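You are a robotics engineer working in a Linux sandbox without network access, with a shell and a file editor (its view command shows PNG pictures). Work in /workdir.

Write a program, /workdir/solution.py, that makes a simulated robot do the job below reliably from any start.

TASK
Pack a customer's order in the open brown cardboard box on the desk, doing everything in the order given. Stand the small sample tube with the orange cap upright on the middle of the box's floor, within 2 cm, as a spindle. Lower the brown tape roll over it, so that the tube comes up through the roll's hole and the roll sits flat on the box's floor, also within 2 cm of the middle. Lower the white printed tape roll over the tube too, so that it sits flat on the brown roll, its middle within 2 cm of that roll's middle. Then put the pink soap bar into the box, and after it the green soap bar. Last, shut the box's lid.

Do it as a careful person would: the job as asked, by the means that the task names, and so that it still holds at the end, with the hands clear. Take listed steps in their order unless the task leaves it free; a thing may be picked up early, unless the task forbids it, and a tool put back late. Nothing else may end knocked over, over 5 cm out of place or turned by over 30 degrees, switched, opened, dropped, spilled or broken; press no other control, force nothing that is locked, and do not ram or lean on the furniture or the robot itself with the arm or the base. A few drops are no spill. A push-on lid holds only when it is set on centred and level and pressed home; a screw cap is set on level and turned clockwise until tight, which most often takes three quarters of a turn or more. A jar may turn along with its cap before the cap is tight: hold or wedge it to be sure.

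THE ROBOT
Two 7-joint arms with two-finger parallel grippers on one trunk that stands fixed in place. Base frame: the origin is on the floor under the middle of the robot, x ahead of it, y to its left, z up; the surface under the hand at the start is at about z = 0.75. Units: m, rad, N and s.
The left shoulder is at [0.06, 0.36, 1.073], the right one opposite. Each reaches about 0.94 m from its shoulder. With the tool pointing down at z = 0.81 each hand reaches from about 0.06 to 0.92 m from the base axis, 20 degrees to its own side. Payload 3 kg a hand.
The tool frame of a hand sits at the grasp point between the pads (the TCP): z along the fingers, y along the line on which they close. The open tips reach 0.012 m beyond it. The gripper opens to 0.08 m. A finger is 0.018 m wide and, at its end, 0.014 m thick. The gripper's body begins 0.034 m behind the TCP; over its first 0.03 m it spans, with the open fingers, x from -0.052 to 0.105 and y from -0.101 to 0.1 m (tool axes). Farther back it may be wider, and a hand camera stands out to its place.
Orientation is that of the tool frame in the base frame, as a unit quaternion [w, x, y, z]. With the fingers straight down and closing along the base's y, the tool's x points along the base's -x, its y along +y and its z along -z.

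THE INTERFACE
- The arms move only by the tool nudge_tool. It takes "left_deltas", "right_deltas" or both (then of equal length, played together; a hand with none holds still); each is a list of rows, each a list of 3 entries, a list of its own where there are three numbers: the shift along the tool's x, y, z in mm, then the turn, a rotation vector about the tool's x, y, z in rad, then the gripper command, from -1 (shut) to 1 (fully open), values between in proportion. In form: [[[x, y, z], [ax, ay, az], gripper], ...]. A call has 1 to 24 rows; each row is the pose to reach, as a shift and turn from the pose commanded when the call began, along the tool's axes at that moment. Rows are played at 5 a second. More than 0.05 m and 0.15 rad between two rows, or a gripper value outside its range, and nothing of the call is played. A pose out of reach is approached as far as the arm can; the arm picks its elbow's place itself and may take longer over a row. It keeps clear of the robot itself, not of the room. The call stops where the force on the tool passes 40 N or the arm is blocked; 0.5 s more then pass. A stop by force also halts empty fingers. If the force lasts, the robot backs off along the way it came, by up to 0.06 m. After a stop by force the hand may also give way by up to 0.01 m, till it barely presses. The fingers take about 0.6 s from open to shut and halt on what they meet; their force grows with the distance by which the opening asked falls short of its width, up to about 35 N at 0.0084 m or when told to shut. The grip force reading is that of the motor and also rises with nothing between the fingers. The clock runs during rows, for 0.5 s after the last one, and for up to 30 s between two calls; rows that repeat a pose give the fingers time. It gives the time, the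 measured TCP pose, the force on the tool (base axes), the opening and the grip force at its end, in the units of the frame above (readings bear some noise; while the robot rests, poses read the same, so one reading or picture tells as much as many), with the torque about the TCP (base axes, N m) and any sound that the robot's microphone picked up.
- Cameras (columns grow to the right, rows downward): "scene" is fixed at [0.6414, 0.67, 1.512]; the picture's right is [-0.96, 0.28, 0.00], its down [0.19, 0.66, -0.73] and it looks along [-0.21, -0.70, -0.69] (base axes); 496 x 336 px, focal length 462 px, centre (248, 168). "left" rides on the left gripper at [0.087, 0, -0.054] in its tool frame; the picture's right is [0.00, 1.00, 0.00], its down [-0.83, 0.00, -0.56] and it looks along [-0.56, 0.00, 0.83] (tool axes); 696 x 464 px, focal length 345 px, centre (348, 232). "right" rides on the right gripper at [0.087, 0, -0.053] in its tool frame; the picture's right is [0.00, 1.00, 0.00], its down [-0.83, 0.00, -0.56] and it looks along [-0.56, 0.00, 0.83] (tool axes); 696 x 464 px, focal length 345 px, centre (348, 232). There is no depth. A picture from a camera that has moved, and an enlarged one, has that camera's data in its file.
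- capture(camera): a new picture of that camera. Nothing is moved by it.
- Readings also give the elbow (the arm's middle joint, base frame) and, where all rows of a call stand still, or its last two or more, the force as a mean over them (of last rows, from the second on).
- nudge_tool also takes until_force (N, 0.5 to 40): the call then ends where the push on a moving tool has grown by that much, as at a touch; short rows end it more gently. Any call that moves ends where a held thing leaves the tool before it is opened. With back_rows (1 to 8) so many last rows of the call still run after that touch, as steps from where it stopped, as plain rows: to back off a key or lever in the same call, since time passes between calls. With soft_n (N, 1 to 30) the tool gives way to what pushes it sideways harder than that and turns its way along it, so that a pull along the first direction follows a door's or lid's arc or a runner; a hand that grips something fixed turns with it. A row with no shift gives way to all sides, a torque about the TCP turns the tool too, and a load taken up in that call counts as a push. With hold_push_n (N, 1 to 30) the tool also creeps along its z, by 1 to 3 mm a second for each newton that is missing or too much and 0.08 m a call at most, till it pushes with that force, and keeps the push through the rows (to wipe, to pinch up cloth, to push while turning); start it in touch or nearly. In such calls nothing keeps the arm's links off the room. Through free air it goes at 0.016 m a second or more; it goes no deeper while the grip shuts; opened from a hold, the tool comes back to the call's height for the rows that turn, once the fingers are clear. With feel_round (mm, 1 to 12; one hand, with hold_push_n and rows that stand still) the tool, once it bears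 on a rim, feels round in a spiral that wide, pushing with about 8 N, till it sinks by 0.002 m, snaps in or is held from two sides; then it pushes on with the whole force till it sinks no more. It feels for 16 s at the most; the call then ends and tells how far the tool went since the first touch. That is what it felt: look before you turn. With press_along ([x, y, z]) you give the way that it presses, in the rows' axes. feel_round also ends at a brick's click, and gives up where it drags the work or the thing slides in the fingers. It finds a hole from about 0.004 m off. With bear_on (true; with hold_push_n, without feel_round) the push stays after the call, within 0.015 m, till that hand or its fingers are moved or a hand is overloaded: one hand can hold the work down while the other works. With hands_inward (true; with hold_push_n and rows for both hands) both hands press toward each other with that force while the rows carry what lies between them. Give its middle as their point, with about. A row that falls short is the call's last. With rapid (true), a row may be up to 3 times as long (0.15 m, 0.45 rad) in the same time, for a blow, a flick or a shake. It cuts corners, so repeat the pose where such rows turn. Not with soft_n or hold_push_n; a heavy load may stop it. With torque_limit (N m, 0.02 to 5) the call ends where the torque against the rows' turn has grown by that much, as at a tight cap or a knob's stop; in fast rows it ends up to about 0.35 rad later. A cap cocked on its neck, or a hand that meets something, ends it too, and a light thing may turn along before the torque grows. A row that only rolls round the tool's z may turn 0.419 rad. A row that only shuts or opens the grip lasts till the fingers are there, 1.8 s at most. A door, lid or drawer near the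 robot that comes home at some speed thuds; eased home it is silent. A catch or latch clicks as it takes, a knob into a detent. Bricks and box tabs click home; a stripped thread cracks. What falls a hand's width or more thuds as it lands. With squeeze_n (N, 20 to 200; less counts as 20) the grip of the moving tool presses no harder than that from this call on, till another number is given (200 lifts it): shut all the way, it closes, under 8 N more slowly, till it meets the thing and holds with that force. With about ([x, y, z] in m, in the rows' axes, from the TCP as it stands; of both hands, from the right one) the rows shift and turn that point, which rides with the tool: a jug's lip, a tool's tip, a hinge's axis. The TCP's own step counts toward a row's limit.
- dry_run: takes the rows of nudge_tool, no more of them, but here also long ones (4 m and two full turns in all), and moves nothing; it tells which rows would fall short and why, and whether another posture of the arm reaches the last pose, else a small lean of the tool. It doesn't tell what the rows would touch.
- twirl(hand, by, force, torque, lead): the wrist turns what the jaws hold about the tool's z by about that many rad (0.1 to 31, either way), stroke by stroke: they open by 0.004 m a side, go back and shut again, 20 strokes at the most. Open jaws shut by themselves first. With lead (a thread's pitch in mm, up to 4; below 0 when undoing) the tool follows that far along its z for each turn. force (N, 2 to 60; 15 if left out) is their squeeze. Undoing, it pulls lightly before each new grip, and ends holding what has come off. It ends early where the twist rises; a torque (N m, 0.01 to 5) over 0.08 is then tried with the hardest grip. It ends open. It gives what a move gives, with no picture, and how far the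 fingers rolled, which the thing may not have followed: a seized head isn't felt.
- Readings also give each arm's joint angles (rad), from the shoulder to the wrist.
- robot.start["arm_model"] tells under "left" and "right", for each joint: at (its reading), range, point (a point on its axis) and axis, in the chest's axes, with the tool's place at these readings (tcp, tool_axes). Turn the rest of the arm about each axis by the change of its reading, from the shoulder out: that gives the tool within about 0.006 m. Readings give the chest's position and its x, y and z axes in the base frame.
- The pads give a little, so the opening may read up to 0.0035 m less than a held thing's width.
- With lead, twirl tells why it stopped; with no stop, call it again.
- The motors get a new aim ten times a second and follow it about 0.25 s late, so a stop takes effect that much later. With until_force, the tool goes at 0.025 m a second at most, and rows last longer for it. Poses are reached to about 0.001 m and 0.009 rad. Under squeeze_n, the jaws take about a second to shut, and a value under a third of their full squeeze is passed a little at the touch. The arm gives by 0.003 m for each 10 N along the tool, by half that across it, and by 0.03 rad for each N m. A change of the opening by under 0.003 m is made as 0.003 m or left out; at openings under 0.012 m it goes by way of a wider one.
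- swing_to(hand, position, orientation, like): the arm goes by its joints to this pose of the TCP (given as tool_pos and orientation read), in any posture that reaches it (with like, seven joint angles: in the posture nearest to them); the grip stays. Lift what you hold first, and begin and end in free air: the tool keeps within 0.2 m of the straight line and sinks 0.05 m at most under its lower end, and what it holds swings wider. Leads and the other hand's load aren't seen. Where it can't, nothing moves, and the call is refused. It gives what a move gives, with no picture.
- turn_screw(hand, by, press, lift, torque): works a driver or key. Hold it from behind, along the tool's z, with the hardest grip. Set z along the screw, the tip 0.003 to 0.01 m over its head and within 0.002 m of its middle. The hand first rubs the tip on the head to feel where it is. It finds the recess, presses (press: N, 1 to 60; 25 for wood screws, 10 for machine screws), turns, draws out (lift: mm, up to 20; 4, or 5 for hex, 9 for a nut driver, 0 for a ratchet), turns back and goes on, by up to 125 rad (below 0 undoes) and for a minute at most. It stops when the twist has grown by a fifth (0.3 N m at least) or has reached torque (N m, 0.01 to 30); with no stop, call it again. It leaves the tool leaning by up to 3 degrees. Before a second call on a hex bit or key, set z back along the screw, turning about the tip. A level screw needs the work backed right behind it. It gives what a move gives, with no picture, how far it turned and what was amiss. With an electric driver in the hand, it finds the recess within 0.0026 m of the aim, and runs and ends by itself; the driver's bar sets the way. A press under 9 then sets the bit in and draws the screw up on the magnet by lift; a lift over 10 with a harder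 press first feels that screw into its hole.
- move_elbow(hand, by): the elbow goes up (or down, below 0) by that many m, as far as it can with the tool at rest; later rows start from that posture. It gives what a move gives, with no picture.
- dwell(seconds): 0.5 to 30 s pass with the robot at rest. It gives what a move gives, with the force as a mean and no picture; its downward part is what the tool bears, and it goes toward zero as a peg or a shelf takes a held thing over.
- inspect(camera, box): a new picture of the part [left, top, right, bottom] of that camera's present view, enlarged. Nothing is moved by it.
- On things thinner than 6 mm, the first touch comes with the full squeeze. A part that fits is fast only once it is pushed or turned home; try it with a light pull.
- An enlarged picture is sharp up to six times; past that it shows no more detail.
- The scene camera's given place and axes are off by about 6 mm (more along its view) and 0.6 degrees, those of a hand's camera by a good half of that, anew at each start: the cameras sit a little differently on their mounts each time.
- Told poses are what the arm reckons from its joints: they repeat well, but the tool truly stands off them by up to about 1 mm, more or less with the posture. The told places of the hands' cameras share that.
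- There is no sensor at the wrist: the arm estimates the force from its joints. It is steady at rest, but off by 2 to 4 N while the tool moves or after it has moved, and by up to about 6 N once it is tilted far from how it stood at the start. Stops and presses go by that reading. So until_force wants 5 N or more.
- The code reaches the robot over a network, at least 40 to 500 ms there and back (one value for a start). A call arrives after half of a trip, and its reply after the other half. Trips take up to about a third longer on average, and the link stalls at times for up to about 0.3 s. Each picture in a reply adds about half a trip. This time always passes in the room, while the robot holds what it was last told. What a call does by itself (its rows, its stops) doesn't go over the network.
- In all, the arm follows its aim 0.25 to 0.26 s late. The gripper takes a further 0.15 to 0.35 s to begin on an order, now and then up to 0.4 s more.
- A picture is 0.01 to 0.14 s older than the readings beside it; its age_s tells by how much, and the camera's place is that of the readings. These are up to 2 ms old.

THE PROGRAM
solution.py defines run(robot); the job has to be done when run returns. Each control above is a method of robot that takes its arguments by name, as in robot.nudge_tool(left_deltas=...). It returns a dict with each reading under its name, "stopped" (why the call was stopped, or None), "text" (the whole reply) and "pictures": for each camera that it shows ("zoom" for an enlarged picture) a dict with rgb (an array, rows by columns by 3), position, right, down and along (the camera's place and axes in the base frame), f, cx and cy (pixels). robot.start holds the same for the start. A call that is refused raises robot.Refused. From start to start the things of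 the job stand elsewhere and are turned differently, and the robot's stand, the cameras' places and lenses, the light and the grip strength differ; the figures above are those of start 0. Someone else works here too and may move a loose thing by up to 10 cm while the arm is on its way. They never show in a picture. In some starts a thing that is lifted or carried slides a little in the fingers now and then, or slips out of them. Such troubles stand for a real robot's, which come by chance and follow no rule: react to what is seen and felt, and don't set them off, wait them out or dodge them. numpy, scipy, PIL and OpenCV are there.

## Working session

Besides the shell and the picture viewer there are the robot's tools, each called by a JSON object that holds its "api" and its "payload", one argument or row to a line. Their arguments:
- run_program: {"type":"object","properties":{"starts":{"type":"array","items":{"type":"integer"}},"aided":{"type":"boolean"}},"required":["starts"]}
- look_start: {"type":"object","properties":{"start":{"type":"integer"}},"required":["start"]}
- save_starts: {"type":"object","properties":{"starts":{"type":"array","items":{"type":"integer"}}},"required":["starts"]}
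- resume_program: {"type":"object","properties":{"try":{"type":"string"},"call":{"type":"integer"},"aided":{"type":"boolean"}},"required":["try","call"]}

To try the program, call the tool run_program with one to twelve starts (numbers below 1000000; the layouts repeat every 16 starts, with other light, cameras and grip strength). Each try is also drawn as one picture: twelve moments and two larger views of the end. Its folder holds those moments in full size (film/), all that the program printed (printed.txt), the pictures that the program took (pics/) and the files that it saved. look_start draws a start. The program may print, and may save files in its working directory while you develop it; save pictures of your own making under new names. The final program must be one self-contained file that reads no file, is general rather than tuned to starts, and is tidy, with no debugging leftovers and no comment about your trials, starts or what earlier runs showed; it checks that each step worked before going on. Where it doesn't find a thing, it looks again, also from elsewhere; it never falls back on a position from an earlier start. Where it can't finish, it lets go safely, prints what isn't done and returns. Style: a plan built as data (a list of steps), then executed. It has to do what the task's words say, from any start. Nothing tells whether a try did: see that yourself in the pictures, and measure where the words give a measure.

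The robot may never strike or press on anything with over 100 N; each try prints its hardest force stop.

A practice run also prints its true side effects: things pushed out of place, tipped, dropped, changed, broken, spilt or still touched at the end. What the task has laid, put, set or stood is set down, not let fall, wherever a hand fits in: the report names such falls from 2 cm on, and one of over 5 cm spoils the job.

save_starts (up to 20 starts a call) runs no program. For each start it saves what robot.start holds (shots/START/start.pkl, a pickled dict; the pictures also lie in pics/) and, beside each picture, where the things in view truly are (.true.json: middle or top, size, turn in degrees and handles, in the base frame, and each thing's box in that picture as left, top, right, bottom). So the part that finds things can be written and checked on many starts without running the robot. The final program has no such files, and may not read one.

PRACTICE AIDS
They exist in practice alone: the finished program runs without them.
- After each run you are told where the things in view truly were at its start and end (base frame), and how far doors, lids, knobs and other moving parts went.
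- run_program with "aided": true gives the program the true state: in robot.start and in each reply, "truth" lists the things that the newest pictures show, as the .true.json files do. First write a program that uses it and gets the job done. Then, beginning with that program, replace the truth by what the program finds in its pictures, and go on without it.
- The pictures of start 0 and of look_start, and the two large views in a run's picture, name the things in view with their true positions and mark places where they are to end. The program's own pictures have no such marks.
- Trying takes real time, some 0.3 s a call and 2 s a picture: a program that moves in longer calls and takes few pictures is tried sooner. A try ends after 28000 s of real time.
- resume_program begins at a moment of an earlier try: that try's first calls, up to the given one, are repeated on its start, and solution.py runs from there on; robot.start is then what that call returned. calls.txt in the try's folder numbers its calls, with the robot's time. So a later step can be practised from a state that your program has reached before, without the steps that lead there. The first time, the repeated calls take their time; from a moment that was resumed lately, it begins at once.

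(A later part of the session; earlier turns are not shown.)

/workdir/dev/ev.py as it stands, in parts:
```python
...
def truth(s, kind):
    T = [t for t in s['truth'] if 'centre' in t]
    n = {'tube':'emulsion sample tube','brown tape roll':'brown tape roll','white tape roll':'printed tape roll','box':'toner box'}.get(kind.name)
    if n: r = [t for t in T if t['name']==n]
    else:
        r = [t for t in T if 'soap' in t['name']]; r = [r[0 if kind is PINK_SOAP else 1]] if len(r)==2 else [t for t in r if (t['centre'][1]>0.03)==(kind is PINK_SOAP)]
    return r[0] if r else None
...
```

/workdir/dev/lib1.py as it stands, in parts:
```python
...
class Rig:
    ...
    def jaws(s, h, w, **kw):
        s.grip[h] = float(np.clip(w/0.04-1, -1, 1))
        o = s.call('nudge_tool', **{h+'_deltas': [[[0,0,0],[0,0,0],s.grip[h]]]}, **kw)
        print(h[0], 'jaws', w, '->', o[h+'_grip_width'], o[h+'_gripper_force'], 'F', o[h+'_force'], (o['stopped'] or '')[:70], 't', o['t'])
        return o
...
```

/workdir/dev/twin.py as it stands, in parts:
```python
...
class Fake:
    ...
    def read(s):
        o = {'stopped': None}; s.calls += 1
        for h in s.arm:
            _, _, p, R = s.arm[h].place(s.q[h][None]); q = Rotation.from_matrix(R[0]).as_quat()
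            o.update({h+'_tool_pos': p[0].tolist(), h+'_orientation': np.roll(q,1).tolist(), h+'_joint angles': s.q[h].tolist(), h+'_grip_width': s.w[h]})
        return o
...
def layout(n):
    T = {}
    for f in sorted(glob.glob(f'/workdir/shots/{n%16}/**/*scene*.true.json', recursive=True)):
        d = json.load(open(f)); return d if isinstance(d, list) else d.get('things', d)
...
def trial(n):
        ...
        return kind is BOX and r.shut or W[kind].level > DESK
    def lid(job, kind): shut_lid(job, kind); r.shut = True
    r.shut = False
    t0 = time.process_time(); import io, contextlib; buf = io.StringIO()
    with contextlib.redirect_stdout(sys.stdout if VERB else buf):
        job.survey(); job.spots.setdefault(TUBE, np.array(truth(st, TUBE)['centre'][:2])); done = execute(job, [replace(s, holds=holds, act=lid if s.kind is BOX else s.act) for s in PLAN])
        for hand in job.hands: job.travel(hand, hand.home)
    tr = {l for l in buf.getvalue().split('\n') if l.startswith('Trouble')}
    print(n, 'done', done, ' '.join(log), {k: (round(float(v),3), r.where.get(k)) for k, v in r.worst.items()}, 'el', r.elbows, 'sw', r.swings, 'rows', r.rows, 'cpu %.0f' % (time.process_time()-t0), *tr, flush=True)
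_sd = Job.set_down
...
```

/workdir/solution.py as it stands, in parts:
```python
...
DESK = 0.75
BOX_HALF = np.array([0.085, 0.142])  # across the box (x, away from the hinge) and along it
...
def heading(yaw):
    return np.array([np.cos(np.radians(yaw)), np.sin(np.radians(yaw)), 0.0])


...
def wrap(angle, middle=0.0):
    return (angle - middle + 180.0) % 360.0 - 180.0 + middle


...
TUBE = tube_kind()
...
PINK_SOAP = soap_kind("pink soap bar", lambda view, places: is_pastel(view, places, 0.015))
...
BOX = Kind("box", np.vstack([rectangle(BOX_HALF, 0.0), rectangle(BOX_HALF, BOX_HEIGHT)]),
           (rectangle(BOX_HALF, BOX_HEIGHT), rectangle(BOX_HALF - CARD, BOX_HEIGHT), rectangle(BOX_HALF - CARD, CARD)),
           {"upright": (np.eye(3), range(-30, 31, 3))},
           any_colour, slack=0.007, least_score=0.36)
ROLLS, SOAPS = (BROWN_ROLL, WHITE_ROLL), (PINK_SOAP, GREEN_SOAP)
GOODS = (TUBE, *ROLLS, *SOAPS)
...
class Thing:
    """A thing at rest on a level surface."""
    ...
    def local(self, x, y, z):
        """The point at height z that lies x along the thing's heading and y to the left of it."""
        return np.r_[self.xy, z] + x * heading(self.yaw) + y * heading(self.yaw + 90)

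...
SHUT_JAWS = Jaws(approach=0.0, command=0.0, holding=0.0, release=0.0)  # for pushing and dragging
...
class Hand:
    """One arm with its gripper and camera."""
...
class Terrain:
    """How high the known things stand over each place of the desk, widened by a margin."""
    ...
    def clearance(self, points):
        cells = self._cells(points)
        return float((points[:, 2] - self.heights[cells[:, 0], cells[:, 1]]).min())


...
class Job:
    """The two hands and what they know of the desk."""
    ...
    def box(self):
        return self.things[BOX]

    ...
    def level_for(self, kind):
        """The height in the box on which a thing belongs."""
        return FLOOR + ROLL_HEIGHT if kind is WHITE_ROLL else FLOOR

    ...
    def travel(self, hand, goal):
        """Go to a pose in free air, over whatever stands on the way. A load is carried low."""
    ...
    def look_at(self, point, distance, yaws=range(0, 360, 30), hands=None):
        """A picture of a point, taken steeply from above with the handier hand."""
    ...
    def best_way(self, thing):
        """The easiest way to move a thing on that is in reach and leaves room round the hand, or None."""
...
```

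{"api": "run_program", "payload": {
  "starts": [72],
  "aided": true
}}

```text
start 72: the program crashed; ended at 36 s after 16 calls; force stops 0; side effects: none; picture: runs/025_start72/film.png
truly, at the start (base frame, m): emulsion sample tube middle [0.556, 0.038, 0.788], turned -134.0 degrees; toner box top [0.288, -0.098, 0.754], turned 92.0 degrees; brown tape roll middle [0.522, -0.078, 0.774], turned 51.0 degrees; printed tape roll middle [0.517, 0.299, 0.774], turned -66.0 degrees; unstamped soap bar middle [0.687, 0.123, 0.762], turned -78.0 degrees; toner box middle [0.288, -0.098, 0.806], turned 92.0 degrees; unstamped soap bar middle [0.677, -0.073, 0.762], turned -45.0 degrees; toner box lid middle [0.157, -0.102, 0.94], turned to 120.0 degrees (shut 0.0, open 130.0)
truly, at the end (base frame, m): emulsion sample tube middle [0.556, 0.038, 0.788], turned -134.0 degrees; toner box top [0.288, -0.098, 0.754], turned 92.0 degrees; brown tape roll middle [0.522, -0.078, 0.774], turned 51.0 degrees; printed tape roll middle [0.517, 0.299, 0.774], turned -66.0 degrees; unstamped soap bar middle [0.687, 0.123, 0.762], turned -78.0 degrees; toner box middle [0.288, -0.098, 0.806], turned 92.0 degrees; unstamped soap bar middle [0.677, -0.073, 0.762], turned -45.0 degrees; toner box lid middle [0.157, -0.102, 0.94], turned to 120.0 degrees (shut 0.0, open 130.0); wrapping paper offcut middle [0.6, -0.012, 0.75], its own corners [[0.741, -0.111, 0.75], [0.757, 0.058, 0.75], [0.459, 0.087, 0.75], [0.443, -0.082, 0.75]], 100% lying open; large white wrapping sheet middle [0.622, 0.455, 0.75], its own corners [[0.766, 0.069, 0.75], [0.837, 0.806, 0.75], [0.478, 0.841, 0.751], [0.407, 0.104, 0.75]], 100% lying open
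truly, parts that move: toner box lid turns from 0 (shut) to 130 (open) degrees: 120 at the start, 120 to 120 on the way, 120 at the end
T start [('emulsion ', [0.556, 0.038, 0.788], -134.0, 0), ('toner box', None, 92.0, None), ('unstamped', [0.687, 0.123, 0.762], -78.0, 0), ('toner box', [0.288, -0.098, 0.806], 92.0, 0), ('unstamped', [0.677, -0.073, 0.762], -45.0, 0), ('wrapping ', [0.6, -0.012, 0.75], None, None), ('large whi', [0.622, 0.455, 0.75], None, None)]
END done=0 t=36 cpu=14
Traceback (most recent call last):
  File "solution.py", line 1445, in run
    with contextlib.redirect_stdout(buf): _run(_Spy(robot))
                                          ~~~~^^^^^^^^^^^^^
  File "solution.py", line 1464, in _test
    drag(PINK_SOAP, 45.0, 90); drag(PINK_SOAP, 30.0, 180)
    ~~~~^^^^^^^^^^^^^^^^^^^^^
  File "solution.py", line 1460, in drag
    h, (hov, g), _ = opts[job.easiest(opts)]; h.opening = 0.0; job.travel(h, hov)
                     ~~~~^^^^^^^^^^^^^^^^^^^
TypeError: list indices must be integers or slices, not NoneType
```

```bash
cd /workdir && cp dev/solution_020.py solution.py && cat > dev/nearwall.py <<'EOF'
import sys; args=sys.argv[1:]; sys.argv=sys.argv[:1]
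exec(open('/workdir/dev/twin.py').read())
import collections
cnt=collections.Counter()
for n in range(int(args[0]), int(args[1])):
    r=Fake(n); rng=np.random.default_rng(n); st={'truth':layout(n)}; W=r.world={}; r.lid=False
    for k in (BOX,*GOODS):
        t=truth(st,k); W[k]=Thing(k,next(iter(k.rests)),np.array(t['centre'][:2]),t['yaw']-(90 if k is BOX else 0),DESK,0.9)
    job=r.job=Job(r); job.spots={k:W[k].xy for k in GOODS}; box=W[BOX]
    kind=[PINK_SOAP,PINK_SOAP,TUBE][n%3]
    if kind is not TUBE:
        for k in (TUBE,*ROLLS): W[k]=replace(W[k],xy=box.xy,level=job.level_for(k))
    for _ in range(1000):
        rest=rng.choice(['lying','lying','on edge','upright'] if kind is not TUBE else ['lying','lying','upright'])
        t=Thing(kind,rest,np.zeros(2),rng.uniform(0,360)); gap=rng.uniform(0.001,0.04)
        if rng.random()<0.8:
            ext=-((t.hull-t.position)@heading(box.yaw)).min(); xy=box.local(BOX_HALF[0]+ext+gap,rng.uniform(-0.11,0.14),0)[:2]; side='front'
        else:
            ext=-((t.hull-t.position)@heading(box.yaw+90)).min(); xy=box.local(rng.uniform(-0.02,0.08),BOX_HALF[1]+ext+gap,0)[:2]; side='end'
        t=replace(t,xy=xy)
        if Terrain([w for w in W.values() if w.kind not in (kind,BOX)],0.002,0).clearance(t.hull*[1,1,0])>-0.1: break
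    W[kind]=t; job.things=dict(W); Hand.look=lambda s: None
    for h in job.hands: job.travel(h,h.home)
    job.look_at((*t.xy,DESK),0.3); t0=time.process_time(); seq=[]
    for i in range(5):
        w=job.best_way(t)
        if w is None: seq.append('NONE'); break
        fam='drag' if w.jaws is SHUT_JAWS else 'box' if w.result.level>DESK else 'stand' if w.result.rest!=t.rest else 'shift'
        seq.append(f"{fam}:{w.hand.name[0]}{wrap(w.grip.yaw-box.yaw):.0f}/{w.grip.tilt:.0f}"+(f"({w.jaws.holding})" if fam=='shift' else ''))
        if fam!='drag': break
        t=job.things[kind]=W[kind]=w.result
    cnt[seq[0].split(':')[0]]+=1; cnt['fail']+=seq[-1]=='NONE'
    print(n,kind.name[:4],rest,side,'gap %.3f yaw %.0f'%(gap,(t.yaw-box.yaw)%180),seq,'cpu %.0f'%(time.process_time()-t0),flush=True)
print(cnt)
EOF
(python3 dev/nearwall.py 0 45 > /tmp/a.txt &  python3 dev/nearwall.py 45 90 > /tmp/b.txt; wait); cat /tmp/a.txt /tmp/b.txt
```

```text
0 pink upright front gap 0.003 yaw 95 ['shift:r5/30(0.024)'] cpu 2
1 pink lying end gap 0.007 yaw 160 ['shift:r70/45(0.076)'] cpu 1
2 tube upright front gap 0.033 yaw 105 ['box:l0/15'] cpu 0
3 pink upright front gap 0.032 yaw 85 ['shift:r-5/30(0.024)'] cpu 3
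4 pink on edge front gap 0.039 yaw 1 ['stand:r1/42'] cpu 1
5 tube upright front gap 0.021 yaw 108 ['box:r0/15'] cpu 0
6 pink lying front gap 0.015 yaw 122 ['shift:l-30/45(0.052)'] cpu 1
7 pink upright front gap 0.031 yaw 145 ['shift:r-15/30(0.052)'] cpu 3
8 tube upright front gap 0.013 yaw 173 ['box:l0/15'] cpu 0
9 pink lying front gap 0.025 yaw 106 ['shift:r16/45(0.076)'] cpu 1
10 pink upright front gap 0.033 yaw 73 ['shift:r-15/15(0.024)'] cpu 3
11 tube lying front gap 0.024 yaw 178 ['shift:l178/0(0.029)'] cpu 1
12 pink on edge front gap 0.008 yaw 159 ['stand:r-21/42'] cpu 1
13 pink upright front gap 0.033 yaw 126 ['shift:r15/30(0.024)'] cpu 3
14 tube lying end gap 0.028 yaw 128 ['stand:r128/42'] cpu 1
15 pink upright front gap 0.014 yaw 112 ['shift:r0/30(0.024)'] cpu 2
16 pink on edge front gap 0.005 yaw 153 ['stand:r-27/42'] cpu 1
17 tube upright front gap 0.023 yaw 56 ['box:l0/15'] cpu 0
18 pink upright front gap 0.012 yaw 76 ['shift:l0/15(0.024)'] cpu 3
19 pink on edge front gap 0.012 yaw 153 ['stand:r-27/42'] cpu 1
20 tube upright front gap 0.006 yaw 163 ['box:l0/15'] cpu 0
21 pink lying front gap 0.029 yaw 35 ['stand:r35/42'] cpu 1
22 pink upright front gap 0.004 yaw 70 ['shift:r-20/45(0.024)'] cpu 2
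23 tube lying front gap 0.006 yaw 53 ['drag:r0/30', 'shift:r53/0(0.029)'] cpu 3
24 pink lying front gap 0.023 yaw 144 ['stand:r-36/42'] cpu 1
25 pink on edge front gap 0.009 yaw 3 ['stand:r3/42'] cpu 1
26 tube upright front gap 0.004 yaw 82 ['box:l0/15'] cpu 0
27 pink lying front gap 0.006 yaw 111 ['shift:l21/45(0.076)'] cpu 1
28 pink on edge front gap 0.031 yaw 137 ['stand:r-43/42'] cpu 1
29 tube upright front gap 0.021 yaw 0 ['box:l0/15'] cpu 0
30 pink lying front gap 0.005 yaw 152 ['stand:r-28/42'] cpu 1
31 pink on edge front gap 0.027 yaw 22 ['stand:r22/42'] cpu 1
32 tube upright front gap 0.016 yaw 24 ['box:l0/15'] cpu 0
33 pink upright front gap 0.036 yaw 23 ['shift:r23/45(0.052)'] cpu 2
34 pink lying front gap 0.010 yaw 132 ['shift:r-30/45(0.052)'] cpu 1
35 tube lying end gap 0.037 yaw 165 ['shift:l75/45(0.075)'] cpu 1
36 pink lying front gap 0.036 yaw 140 ['stand:r140/-15'] cpu 1
37 pink lying front gap 0.004 yaw 55 ['drag:r15/45', 'stand:r55/42'] cpu 2
38 tube lying front gap 0.029 yaw 88 ['drag:l0/30', 'stand:r88/42'] cpu 1
39 pink upright front gap 0.006 yaw 16 ['shift:r0/30(0.052)'] cpu 1
40 pink on edge front gap 0.038 yaw 68 ['shift:r30/45(0.024)'] cpu 1
41 tube lying end gap 0.006 yaw 99 ['drag:l75/45', 'drag:l-180/-15', 'drag:l-15/30', 'NONE'] cpu 5
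42 pink lying front gap 0.034 yaw 156 ['stand:r-24/42'] cpu 1
43 pink on edge end gap 0.002 yaw 14 ['drag:r75/30', 'stand:r14/42'] cpu 2
44 tube upright end gap 0.017 yaw 91 ['box:r90/15'] cpu 0
Counter({'shift': 18, 'stand': 13, 'box': 9, 'drag': 5, 'fail': 1})
45 pink upright end gap 0.031 yaw 8 ['shift:r98/15(0.024)'] cpu 4
46 pink on edge front gap 0.012 yaw 26 ['stand:l26/42'] cpu 1
47 tube lying front gap 0.019 yaw 89 ['shift:r89/15(0.029)'] cpu 2
48 pink lying front gap 0.021 yaw 32 ['stand:r32/42'] cpu 1
49 pink lying front gap 0.016 yaw 32 ['stand:r32/42'] cpu 1
50 tube upright end gap 0.022 yaw 118 ['box:r90/15'] cpu 0
51 pink lying front gap 0.011 yaw 111 ['shift:l21/45(0.076)'] cpu 1
52 pink upright front gap 0.021 yaw 24 ['shift:r0/15(0.052)'] cpu 2
53 tube upright end gap 0.014 yaw 76 ['box:r90/15'] cpu 0
54 pink lying front gap 0.004 yaw 5 ['stand:r5/42'] cpu 1
55 pink upright front gap 0.010 yaw 135 ['shift:r-15/30(0.052)'] cpu 1
56 tube upright front gap 0.025 yaw 83 ['box:l0/15'] cpu 0
57 pink lying front gap 0.034 yaw 172 ['stand:r-8/42'] cpu 1
58 pink on edge front gap 0.010 yaw 135 ['shift:l-15/30(0.024)'] cpu 1
59 tube upright front gap 0.006 yaw 115 ['box:l0/15'] cpu 0
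60 pink lying end gap 0.003 yaw 8 ['shift:r98/45(0.076)'] cpu 1
61 pink lying front gap 0.027 yaw 96 ['shift:r6/45(0.076)'] cpu 1
62 tube lying front gap 0.031 yaw 87 ['shift:r-3/45(0.075)'] cpu 1
63 pink lying front gap 0.009 yaw 175 ['stand:r-5/42'] cpu 1
64 pink on edge front gap 0.004 yaw 6 ['stand:l6/42'] cpu 1
65 tube lying front gap 0.016 yaw 5 ['shift:l-135/0(0.029)'] cpu 1
66 pink upright front gap 0.004 yaw 67 ['shift:r-15/30(0.024)'] cpu 2
67 pink upright front gap 0.021 yaw 46 ['shift:l0/15(0.024)'] cpu 2
68 tube lying front gap 0.027 yaw 122 ['shift:r90/15(0.029)'] cpu 2
69 pink lying front gap 0.035 yaw 7 ['stand:r7/42'] cpu 1
70 pink on edge end gap 0.014 yaw 79 ['stand:r79/42'] cpu 1
71 tube upright front gap 0.031 yaw 12 ['box:r0/15'] cpu 0
72 pink upright front gap 0.010 yaw 0 ['shift:r0/15(0.052)'] cpu 2
73 pink upright end gap 0.011 yaw 112 ['shift:r105/30(0.052)'] cpu 2
74 tube lying front gap 0.027 yaw 5 ['shift:r5/30(0.029)'] cpu 1
75 pink on edge front gap 0.027 yaw 53 ['stand:l53/42'] cpu 1
76 pink on edge front gap 0.028 yaw 173 ['stand:r-7/42'] cpu 1
77 tube upright front gap 0.039 yaw 131 ['box:l15/15'] cpu 0
78 pink on edge end gap 0.021 yaw 147 ['shift:r105/30(0.024)'] cpu 2
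79 pink lying front gap 0.037 yaw 24 ['stand:r24/42'] cpu 1
80 tube upright front gap 0.002 yaw 5 ['drag:l-180/0', 'box:l-15/15'] cpu 1
81 pink lying front gap 0.037 yaw 74 ['shift:r-16/45(0.076)'] cpu 2
82 pink on edge end gap 0.009 yaw 126 ['stand:r126/42'] cpu 1
83 tube lying front gap 0.018 yaw 11 ['shift:l30/45(0.029)'] cpu 1
84 pink on edge end gap 0.030 yaw 141 ['shift:r105/30(0.024)'] cpu 2
85 pink on edge front gap 0.019 yaw 167 ['stand:r167/-15'] cpu 1
86 tube upright front gap 0.025 yaw 61 ['box:l0/15'] cpu 0
87 pink on edge front gap 0.008 yaw 104 ['drag:r15/45', 'shift:r-45/45(0.024)'] cpu 3
88 pink on edge front gap 0.028 yaw 71 ['shift:r30/45(0.024)'] cpu 1
89 tube upright front gap 0.030 yaw 100 ['box:l0/15'] cpu 0
Counter({'shift': 21, 'stand': 14, 'box': 8, 'drag': 2, 'fail': 0})
```

```bash
cd /workdir && ls && wc -l src/*.py && cat build.sh && ls runs | tail -30
```

```text
build.sh
dev
pics
runs
shots
solution.py
src
start0
   93 src/a_head.py
  363 src/b_view.py
  333 src/c_hand.py
  394 src/d_job.py
  206 src/e_plan.py
 1389 total
#!/bin/bash
cd /workdir; cat src/*.py > solution.py
[ "$1" = dev ] && cat dev/wrap.py >> solution.py
[ -n "$2" ] && { echo "$2"; cat dev/inject.py; } >> solution.py
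python3 -m pyflakes solution.py 2>/dev/null | head; python3 -c "import ast;ast.parse(open('solution.py').read())"; wc -l solution.py
017_start63
018_start51
018_start64
018_start65
018_start66
018_start67
018_start68
018_start69
018_start70
019_start67
019_start68
019_start69
019_start71
020_start100
020_start101
020_start102
020_start103
020_start104
020_start105
020_start106
020_start107
020_start108
020_start109
020_start110
020_start111
021_start106
022_start106
023_start106
024_start72
025_start72
```

```bash
cd /workdir && cat src/a_head.py && cat src/d_job.py
```

```text
"""Pack an order: tube, two tape rolls over it, two soap bars, then shut the lid.

Things are found by fitting their outlines to the edges in the hand cameras' pictures.
The rolls are held from inside their holes, so that the hand stays over the middle of the
box. The hand does not fit down beside the rolls, so each soap bar is first stood on its
end and then lowered by its top. Lengths are in m, angles in degrees.
"""
from contextlib import suppress
from dataclasses import dataclass, replace
from itertools import combinations_with_replacement, product

import cv2
import numpy as np
from scipy.ndimage import maximum_filter1d
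from scipy.optimize import least_squares
from scipy.spatial import cKDTree
from scipy.spatial.transform import Rotation

DESK = 0.75
BOX_HALF = np.array([0.085, 0.142])  # across the box (x, away from the hinge) and along it
BOX_HEIGHT = 0.113
CARD = 0.004
FLOOR = DESK + CARD
RIM = DESK + BOX_HEIGHT
LID_OPEN = 120.0
LID_LENGTH = 0.17
TAB_LENGTH = 0.02
TUBE_RADIUS, TUBE_LENGTH, CAP_LENGTH = 0.0145, 0.075, 0.013
ROLL_RADIUS, CORE_RADIUS, HOLE_RADIUS, ROLL_HEIGHT = 0.058, 0.038, 0.0353, 0.048
SOAP_HALF = np.array([0.038, 0.026, 0.012])
WIDE_OPEN = 0.08
DESK_AREA = np.array([[0.15, -0.24], [0.85, 0.65]])
UP = np.array([0.0, 0.0, 1.0])


# ---------------------------------------------------------------- geometry

def turn(axis, angle):
    cos, sin = np.cos(np.radians(angle)), np.sin(np.radians(angle))
    return np.roll([[1.0, 0.0, 0.0], [0.0, cos, -sin], [0.0, sin, cos]], "xyz".index(axis), (0, 1))


def heading(yaw):
    return np.array([np.cos(np.radians(yaw)), np.sin(np.radians(yaw)), 0.0])


def bearing(vector):
    return np.degrees(np.arctan2(vector[1], vector[0]))


def wrap(angle, middle=0.0):
    return (angle - middle + 180.0) % 360.0 - 180.0 + middle


def apart(a, b):
    """Level distance between two points."""
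    return float(np.linalg.norm(np.asarray(a)[:2] - np.asarray(b)[:2]))


def circle(radius, z, count=24):
    angles = np.linspace(0, 2 * np.pi, count, endpoint=False)
    return np.c_[radius * np.cos(angles), radius * np.sin(angles), np.full(count, z)]


def rectangle(half, z):
    return np.array([[sx * half[0], sy * half[1], z] for sx, sy in ((1, 1), (-1, 1), (-1, -1), (1, -1))])


def rounded_bar(half, corner=0.007, bevel=0.003):
    points = []
    for z, inset in ((half[2], bevel), (half[2] - bevel, 0.0)):
        for middle in rectangle(half[:2] - corner, 0.0):
            points += [middle + circle(corner - inset, side * z, 12) for side in (1, -1)]
    return np.vstack(points)


def block(low, high, step=0.006):
    """Points on the faces of a block."""
    ticks = [np.linspace(a, b, int(np.ceil((b - a) / step)) + 1) for a, b in zip(low, high)]
    points = np.stack(np.meshgrid(*ticks, indexing="ij"), -1).reshape(-1, 3)
    return points[(np.isclose(points, low) | np.isclose(points, high)).any(1)]


def along_loop(corners, measure, count):
    """Evenly spread points and tangents on a closed line; measure gives its corners' spacing."""
    lengths = np.linalg.norm(np.roll(measure, -1, 0) - measure, axis=1) + 1e-9
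    starts = np.r_[0.0, np.cumsum(lengths)]
    at = (np.arange(count) + 0.5) / count * starts[-1]
    side = np.searchsorted(starts, at) - 1
    chord = (np.roll(corners, -1, 0) - corners)[side]
    points = corners[side] + chord * ((at - starts[side]) / lengths[side])[:, None]
    return points, chord / (np.linalg.norm(chord, axis=1, keepdims=True) + 1e-12)



# ---------------------------------------------------------------- the workplace

HOVER = 0.08  # height of the last look before a grip
STANDING_TILTS = ((-15.0, 75.0), (42.0, -48.0))  # at which a lying thing is taken, and stood on its end
BOX_TILT = 15.0  # tilt at which the hand and its camera fit into the box
DESK_MIDDLE = np.array([0.55, 0.15])
OVERVIEWS = ((0.62, -0.02), (0.62, 0.22))
CLOSER_LOOKS = ((0.7, 0.1), (0.7, -0.08), (0.5, -0.12), (0.48, 0.08), (0.5, 0.28), (0.7, 0.28),
                (0.55, 0.45), (0.32, 0.35), (0.32, 0.15))


class Job:
    """The two hands and what they know of the desk."""

    def __init__(self, robot):
        self.robot = robot
        self.hands = [Hand(robot, "right"), Hand(robot, "left")]
        self.things = {}  # kind -> where it was last seen
        self.hints = {}  # kind -> where to look first when it is lost
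        self.spots = {}  # kind -> where it first stood, which is a level place on the desk
        self.box_place = None  # where the box first stood
        self.chosen = None  # the way that was last chosen to move a thing
        self.blocked = []  # ways on which the arm or its load met something
        self.lid_tries = []  # (hand, place along the lid's edge) of each try at the lid

    @property
    def box(self):
        return self.things[BOX]

    def others(self, thing):
        return [other for other in self.things.values() if other.kind is not thing.kind]

    def in_box(self, xy):
        return BOX in self.things and (np.abs((xy - self.box.xy) @ self.box.axes[:2, :2]) < BOX_HALF).all()

    def level_for(self, kind):
        """The height in the box on which a thing belongs."""
        return FLOOR + ROLL_HEIGHT if kind is WHITE_ROLL else FLOOR

    # ------------------------------------------------------------ getting about

    def make_room(self, hand):
        for other in self.hands:
            if other is not hand and not other.is_parked:
                self.travel(other, other.home)

    def easiest(self, options):
        """Of options (hand, poses, drawback), the index of the easiest that the robot finds in reach."""
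        costs = np.array([drawback for _, _, drawback in options], float)
        for hand, other in zip(self.hands, self.hands[::-1]):
            own = [index for index, option in enumerate(options) if option[0] is hand]
            if own:
                if abs(hand.joints[2]) > np.pi / 2:
                    self.make_room(other)
                hand.raise_elbow()
                costs[own] += hand.efforts([options[index][1] for index in own], self.things.values())
                costs[own] += 0.0 if other.is_parked else 0.3
        for index in np.argsort(costs)[:min(8, np.isfinite(costs).sum())]:
            hand, poses, _ = options[index]
            self.make_room(hand)
            if hand.reaches(poses):
                return index
        return None

    def travel(self, hand, goal):
        """Go to a pose in free air, over whatever stands on the way. A load is carried low."""
        if goal is not hand.home:
            self.make_room(hand)
        step = 0.03 if hand.way else 0.045
        route = [hand.pose, *hand.route([hand.pose, goal], step)]
        terrain = Terrain(self.things.values(), 0.018, DESK + 0.04)
        points = np.vstack([HAND_BODY, *hand.parts(), *fingers(hand.opening if not hand.way else hand.width)])
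        planned = np.array([pose.position[2] for pose in route])
        heights = planned + 0.015 - [terrain.clearance(pose.carry(points)) for pose in route]
        heights = maximum_filter1d(np.maximum(heights, planned.min() if hand.way else planned), 3)
        heights = np.minimum(np.maximum.accumulate(heights), np.maximum.accumulate(heights[::-1])[::-1])
        end = goal.raised(max(0.0, 0.015 - terrain.clearance(goal.carry(points))))
        hand.move([pose.raised(by) for pose, by in zip(route, heights - planned)] + [end], step)

    def look_at(self, point, distance, yaws=range(0, 360, 30), hands=None):
        """A picture of a point, taken steeply from above with the handier hand."""
        poses = [Pose(np.asarray(point), yaw, 27.0) for yaw in yaws]
        poses = [replace(pose, position=pose.carry(-CAMERA_PLACE - distance * CAMERA_VIEW)) for pose in poses]
        options = [(hand, [pose], 0.0) for hand in hands or self.hands for pose in poses]
        best = self.easiest(options)
        if best is None:
            raise Trouble("no hand can look there")
        hand, (pose,), _ = options[best]
        hand.opening = WIDE_OPEN
        self.travel(hand, pose)
        return hand.look()

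    # ------------------------------------------------------------ finding things

    def notice(self, view, kind, middle, reach, level=DESK, rests=None):
        """Note where a picture shows a thing, if it does."""
        thing = search(view, kind, middle, reach, level, rests)
        if thing is None or thing.score < kind.least_score:
            return None
        if level > DESK and not self.in_box(thing.xy):
            return None
        if level <= FLOOR and kind is not BOX:
            thing = refine(view, replace(thing, level=FLOOR if self.in_box(thing.xy) else DESK))
        self.things[kind] = thing
        return thing

    def track(self, view, thing):
        """Note where a thing is now. At its last place its outline alone tells it, whatever the glare."""
        kept = search(view, thing.kind, thing.xy, 0.008, thing.level, [thing.rest], by_colour=False)
        found = self.notice(view, thing.kind, thing.xy, 0.11, thing.level)
        if kept and kept.score > (found.score if found else 0.34):
            found = self.things[thing.kind] = kept
        return found

    def survey(self):
        """Find the box, and get an overview of the desk with each hand."""
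        for x, y, distance in ((0.35, -0.05, 0.33), (0.38, 0.1, 0.36), (0.38, -0.18, 0.36), (0.45, 0.0, 0.38)):
            view = self.look_at((x, y, RIM), distance, [0.0])
            if self.notice(view, BOX, (x, y), 0.2):
                self.box_place = self.box.xy
                break
        else:
            raise Trouble("the box is not to be seen")
        views = [view] + [self.look_at((*place, DESK), 0.35, hands=[hand])
                          for hand, place in zip(self.hands, OVERVIEWS)]
        for kind in GOODS:
            usual = next(iter(kind.rests))
            fits = [fit for fit in (search(view, kind, DESK_MIDDLE, 0.42, DESK, [usual]) for view in views) if fit]
            fits = [fit for fit in fits if all(apart(fit.xy, spot) > 0.025 for spot in self.spots.values())]
            best = max(fits, key=lambda fit: fit.score, default=None)
            if best and best.score > kind.least_score:
                self.things[kind], self.spots[kind] = best, best.xy

    def look_into_box(self, aside=0.0, is_open=True):
        """A picture from above the box, which is measured afresh; what is packed goes along with it."""
        for distance in (0.25, 0.25, 0.33):
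            before = self.box
            view = self.look_at(before.local(0.015, aside, RIM), distance, [before.yaw])
            if self.notice(view, BOX, before.xy, 0.13):
                for kind, thing in self.things.items():
                    if thing.level > DESK and apart(before.xy, self.box.xy) > 0.007:
                        self.things[kind] = replace(thing, xy=thing.xy + self.box.xy - before.xy)
                if apart(before.xy, self.box.xy) < 0.025:
                    return view
            elif not is_open:
                return view
        raise Trouble("the box is not to be seen")

    def find(self, kind):
        """Look for a thing from one place after another, on the desk and on what is packed."""
        if kind in self.things:
            self.lose(kind, self.things[kind].xy)
        for place in ([self.hints[kind]] if kind in self.hints else []) + [*CLOSER_LOOKS, self.box.xy]:
            try:
                view = self.look_at((*place, DESK), 0.3)
            except Trouble:
                continue
            tops = [thing.top for thing in self.things.values() if thing.kind in ROLLS and thing.level > DESK]
            thing = self.notice(view, kind, self.box.xy, 0.07, max(tops)) if tops else None
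            thing = thing or self.notice(view, kind, place, 0.25)
            if thing:
                return thing
        raise Trouble(f"the {kind.name} is not to be seen")

    def lose(self, kind, hint):
        self.things.pop(kind, None)
        self.hints[kind] = np.asarray(hint)[:2]

    # ------------------------------------------------------------ ways to move a thing

    def ways_to_box(self, thing, hand):
        """Take an upright thing by its top, to go to its place in the box."""
        box, level = self.box, self.level_for(thing.kind)
        if thing.kind in SOAPS:
            taken = [other.xy for other in self.others(thing) if other.kind in SOAPS and other.level == FLOOR]
            ends = [box.local(0.018, side * 0.098, 0.0)[:2] for side in (1, -1)]
            ends = [end for end in ends if all(apart(end, other) > 0.1 for other in taken)]
            goals = [(end, box.yaw + quarter) for end in ends for quarter in (90, -90)]
            jaws, depth, tilt, yaws = outside_jaws(thing, thing.yaw), 0.003, 0.0, (thing.yaw, thing.yaw + 180)
        else:
            goals = [(box.xy, box.yaw)]
            jaws, depth = (INSIDE_JAWS, 0.001) if thing.kind in ROLLS else (outside_jaws(thing, 0.0), 0.01)
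            tilt, yaws = BOX_TILT, box.yaw + np.arange(0, 360, 15)
        height = thing.top - depth - thing.level
        for yaw in yaws:
            for xy, goal_yaw in goals:
                facing_in = (box.xy - xy) @ heading(goal_yaw)[:2] >= 0
                yield Way(hand, jaws, thing, Pose(np.r_[thing.xy, thing.level + height], yaw, tilt),
                          replace(thing, xy=xy, yaw=goal_yaw, level=level),
                          Pose(np.r_[xy, level + height], goal_yaw, tilt), 0.0 if facing_in else 0.3)

    def free_spots(self, thing):
        """Places at and between those where things first stood, the roomiest first."""
        obstacles = Obstacles(self.others(thing))
        pairs = combinations_with_replacement([*self.spots.values()] or [thing.xy], 2)
        places = np.array([[*(first + second) / 2, DESK + 0.02] for first, second in pairs])
        spots = []
        for place in places[np.argsort(-obstacles.tree.query(places)[0]), :2]:
            if all(apart(place, spot) > 0.04 for spot in spots):
                spots.append(place)
        return spots

    def ways_to_spots(self, thing, hand, grip, rest, tilt, spots):
        """Ways to set a thing down on the desk, with the tool at another tilt, and to rest so."""
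        jaws, lever = outside_jaws(thing, grip.yaw), (grip.position - thing.position) @ grip.axes
        for spot in spots:
            for yaw in range(0, 360, 30):
                result = replace(thing, rest=rest, xy=spot, yaw=thing.yaw + yaw - grip.yaw, level=DESK)
                goal = Pose(Pose(result.position, yaw, tilt).carry(lever), yaw, tilt)
                yield Way(hand, jaws, thing, grip, result, goal, abs(spot[0] - DESK_MIDDLE[0]))

    def ways_to_stand(self, thing, hand):
        """Take a lying thing by one end (a tube by its cap), and stand it on the other."""
        spots = self.free_spots(thing)[:8]
        for end in (thing.yaw,) if thing.kind is TUBE else (thing.yaw, thing.yaw + 180):
            inset = ((thing.hull - thing.position) @ heading(end)).max() - 0.012
            point = np.r_[thing.xy, max(thing.level + 0.018, thing.top - 0.016)] + inset * heading(end)
            for before, after in STANDING_TILTS:
                grip = Pose(point, end if after < before else end + 180, before)
                yield from self.ways_to_spots(thing, hand, grip, "upright", after, spots)

    def ways_to_shift(self, thing, hand):
        """Take a tube or a bar in any way that fits, just to set it down where there is more room.

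        The fingers may come down askew; they turn the thing as they shut."""
        spots = [spot for spot in self.free_spots(thing) if apart(spot, thing.xy) > 0.04][:2]
        point = np.r_[thing.middle, max(thing.level + 0.018, thing.top - 0.006)]
        for yaw in np.r_[self.box.yaw + np.arange(0, 360, 15), thing.yaw + np.arange(0, 360, 90)]:
            skew = (yaw - thing.yaw + 45) % 90 - 45
            turned = thing.turned(skew)
            jaws = outside_jaws(turned, yaw)
            across = (jaws.holding + FINGER_WIDTH * abs(heading(skew)[1])) / heading(skew)[0]
            jaws = replace(jaws, approach=min(round(across + 0.02, 2), WIDE_OPEN))
            drawback = abs(skew) / 60 + (across > WIDE_OPEN - 0.008)
            for tilt in (0.0, 15.0, 30.0, 45.0) if across < WIDE_OPEN - 0.003 else ():
                for way in self.ways_to_spots(turned, hand, Pose(point, yaw, tilt), thing.rest, tilt, spots):
                    yield replace(way, jaws=jaws, drawback=way.drawback + drawback)

    def ways_to_drag(self, thing, hand):
        """Draw a thing that the fingers cannot get round out into the open, by bearing on its top.

        The fingers trail, so that they do not dig in."""
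        point = np.r_[thing.middle, thing.top + 0.008]
        for aside in (0.0, 45.0, -45.0) if thing.level == DESK else ():
            shift = 0.06 * heading(self.box.yaw + aside)
            result = replace(thing, xy=thing.xy + shift[:2])
            for yaw, tilt in product(self.box.yaw + np.arange(0, 360, 15), (-15.0, 0.0, 15.0, 30.0, 45.0)):
                grip = Pose(point, yaw, tilt)
                if grip.axes[:, 2] @ shift < 0.001:
                    yield Way(hand, SHUT_JAWS, thing, grip, result, grip.shifted(shift), abs(aside) / 90)

    def best_way(self, thing):
        """The easiest way to move a thing on that is in reach and leaves room round the hand, or None."""
        roomy, tight = (Terrain(self.others(thing), margin, 0.0) for margin in (0.02, 0.004))
        direct = self.ways_to_box if thing.rest == "upright" else self.ways_to_stand
        for family in (direct, self.ways_to_shift, self.ways_to_drag):
            ways, options = [], []
            for way in (way for hand in self.hands for way in family(thing, hand)):
                shape = np.vstack([HAND_BODY, *fingers(way.jaws.approach)])
                points = way.grip.carry(shape)
                if tight.clearance(points) < 0.001:
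                    continue
                poses = [way.grip.raised(HOVER), way.grip, way.goal.raised(HOVER), way.goal]
                if way.jaws is SHUT_JAWS:
                    points = np.vstack([points, way.goal.carry(shape), way.result.hull + 0.003 * UP])
                elif way.result.level == DESK:
                    on_top = Pose(np.r_[way.result.xy, way.result.top], way.goal.yaw)
                    points = np.vstack([points, way.goal.carry(shape), on_top.carry(shape), way.result.hull])
                    poses += [on_top.raised(HOVER)]
                if tight.clearance(points) >= 0.001:
                    cramped = roomy.clearance(points) < 0.01
                    ways.append(way)
                    options.append((way.hand, poses, way.drawback + cramped + sum(map(way.resembles, self.blocked))))
            best = self.easiest(options)
            if best is not None:
                return ways[best]
        return None

    def choose(self, kind):
        """Settle on a way to move a thing. If it is lost or seems out of reach, it is looked for afresh."""
        self.chosen = self.best_way(self.things[kind]) if kind in self.things else None
        self.chosen = self.chosen or self.best_way(self.find(kind))
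        if self.chosen is None:
            raise Trouble(f"no hand can get at the {kind.name}")
        return self.chosen

    # ------------------------------------------------------------ handling

    def approach(self, kind):
        """Bring a hand over a thing and take a last look from there; gives the way to move it.

        The box may hide the thing from that look; then a look from elsewhere has to do."""
        way, is_hidden = self.choose(kind), False
        for _ in range(4):
            hand = way.hand
            hand.opening = way.jaws.approach
            self.travel(hand, way.grip.raised(HOVER))
            view = hand.look()
            for other in self.others(way.thing):
                if other.kind in GOODS and other.level == DESK:
                    self.track(view, other)
            is_lost = not self.track(view, self.things[kind]) and not is_hidden
            if is_lost:
                self.lose(kind, way.thing.xy)
            aimed, way = way, self.choose(kind)
            if way.hand is hand and way.jaws == aimed.jaws and way.grip.is_near(hand.pose, 0.015, 20.0):
                self.lose(kind, way.thing.xy)
                return way
            is_hidden = is_lost and apart(way.thing.xy, aimed.thing.xy) < 0.006
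        raise Trouble(f"the {kind.name} does not stay where it was seen")

    def pick_up(self, way):
        hand, kind = way.hand, way.thing.kind
        if hand.lower(way.grip) > 0.004:
            hand.move([hand.pose.raised(HOVER)])
            raise Blocked(f"the hand met something above the {kind.name}")
        hand.way = way
        hand.set_jaws(way.jaws.command, squeeze_n=way.jaws.squeeze)
        if not hand.holds:
            raise Trouble(f"the fingers missed the {kind.name}")
        hand.move([hand.pose.raised(0.05)], 0.02)

    def let_go(self, hand):
        """Ease the fingers and draw them up. A roll that clings to them is set down once more."""
        jaws, low, hand.way = hand.way.jaws, hand.pose, None
        for narrower in (0.0, 0.003, 0.006):
            hand.set_jaws(jaws.release - narrower)
            hand.move([low.raised(0.022)], 0.011)
            if jaws is not INSIDE_JAWS:
                break
            hand.set_jaws(jaws.command)
            if hand.width > jaws.command - 0.006:
                break
            hand.lower(low)
        hand.move([low.raised(0.09)], 0.03)

    def set_down(self, hand, goal, result):
        """Lower the load until it is borne, and let go."""
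        on_rim = result.kind in SOAPS and result.level == FLOOR
        beyond = goal.position[2] - (RIM - 0.033) if on_rim else 0.008
        if hand.lower(goal, beyond) > 0.016 and hand.lower(goal, beyond) > 0.016:
            hand.move([hand.pose.raised(0.05)], 0.02)
            raise Blocked(f"the {result.kind.name} met something on its way down")
        self.things[result.kind] = result
        self.let_go(hand)

    def check_box_unmoved(self, view):
        box = self.box
        kept, best = refine(view, box), search(view, BOX, box.xy, 0.11)
        best = best if best and best.score > kept.score + 0.08 else kept
        if best.score < 0.2 or apart(best.xy, box.xy) > 0.008:
            raise Trouble("the box has been moved")

    def put_box_back(self):
        """If the box has been knocked out of its place, push it back by the rim, one wall at a time."""
        for _ in range(4):
            self.look_into_box()
            box = self.box
            if apart(box.xy, self.box_place) < 0.025:
                return
            x, y = (self.box_place - box.xy) @ box.axes[:2, :2]
            if abs(x) > abs(y):
                wall, shift = box.local(BOX_HALF[0], 0.0, RIM + 0.004), x * heading(box.yaw)
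            else:
                wall, shift = box.local(0.0, np.sign(y) * BOX_HALF[1], RIM + 0.004), y * heading(box.yaw + 90)
            ahead = shift / np.linalg.norm(shift)
            start, end = (Pose(wall + by, box.yaw + 180) for by in (-0.03 * ahead, shift - 0.015 * ahead))
            best = self.easiest([(hand, [start.raised(0.04), start, end], 0.0) for hand in self.hands])
            if best is None:
                raise Trouble("no hand can push the box back")
            hand = self.hands[best]
            hand.opening = 0.0
            self.travel(hand, start.raised(0.04))
            hand.slide(start, end)

    def recover(self):
        """Put back whatever a hand still holds, and get the fingers clear."""
        for hand in self.hands:
            way = hand.way
            try:
                if hand.holds:
                    self.travel(hand, way.grip.raised(0.05))
                    self.set_down(hand, way.grip, way.thing)
            except Trouble as trouble:
                print(f"While putting it back, {trouble}.")
            if hand.holds:
                with suppress(Trouble):
                    hand.lower(hand.pose.raised(way.grip.position[2] - hand.position[2]))
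            if hand.way:
                self.lose(way.thing.kind, hand.position)
                self.let_go(hand)
                self.robot.dwell(seconds=1.5)
```

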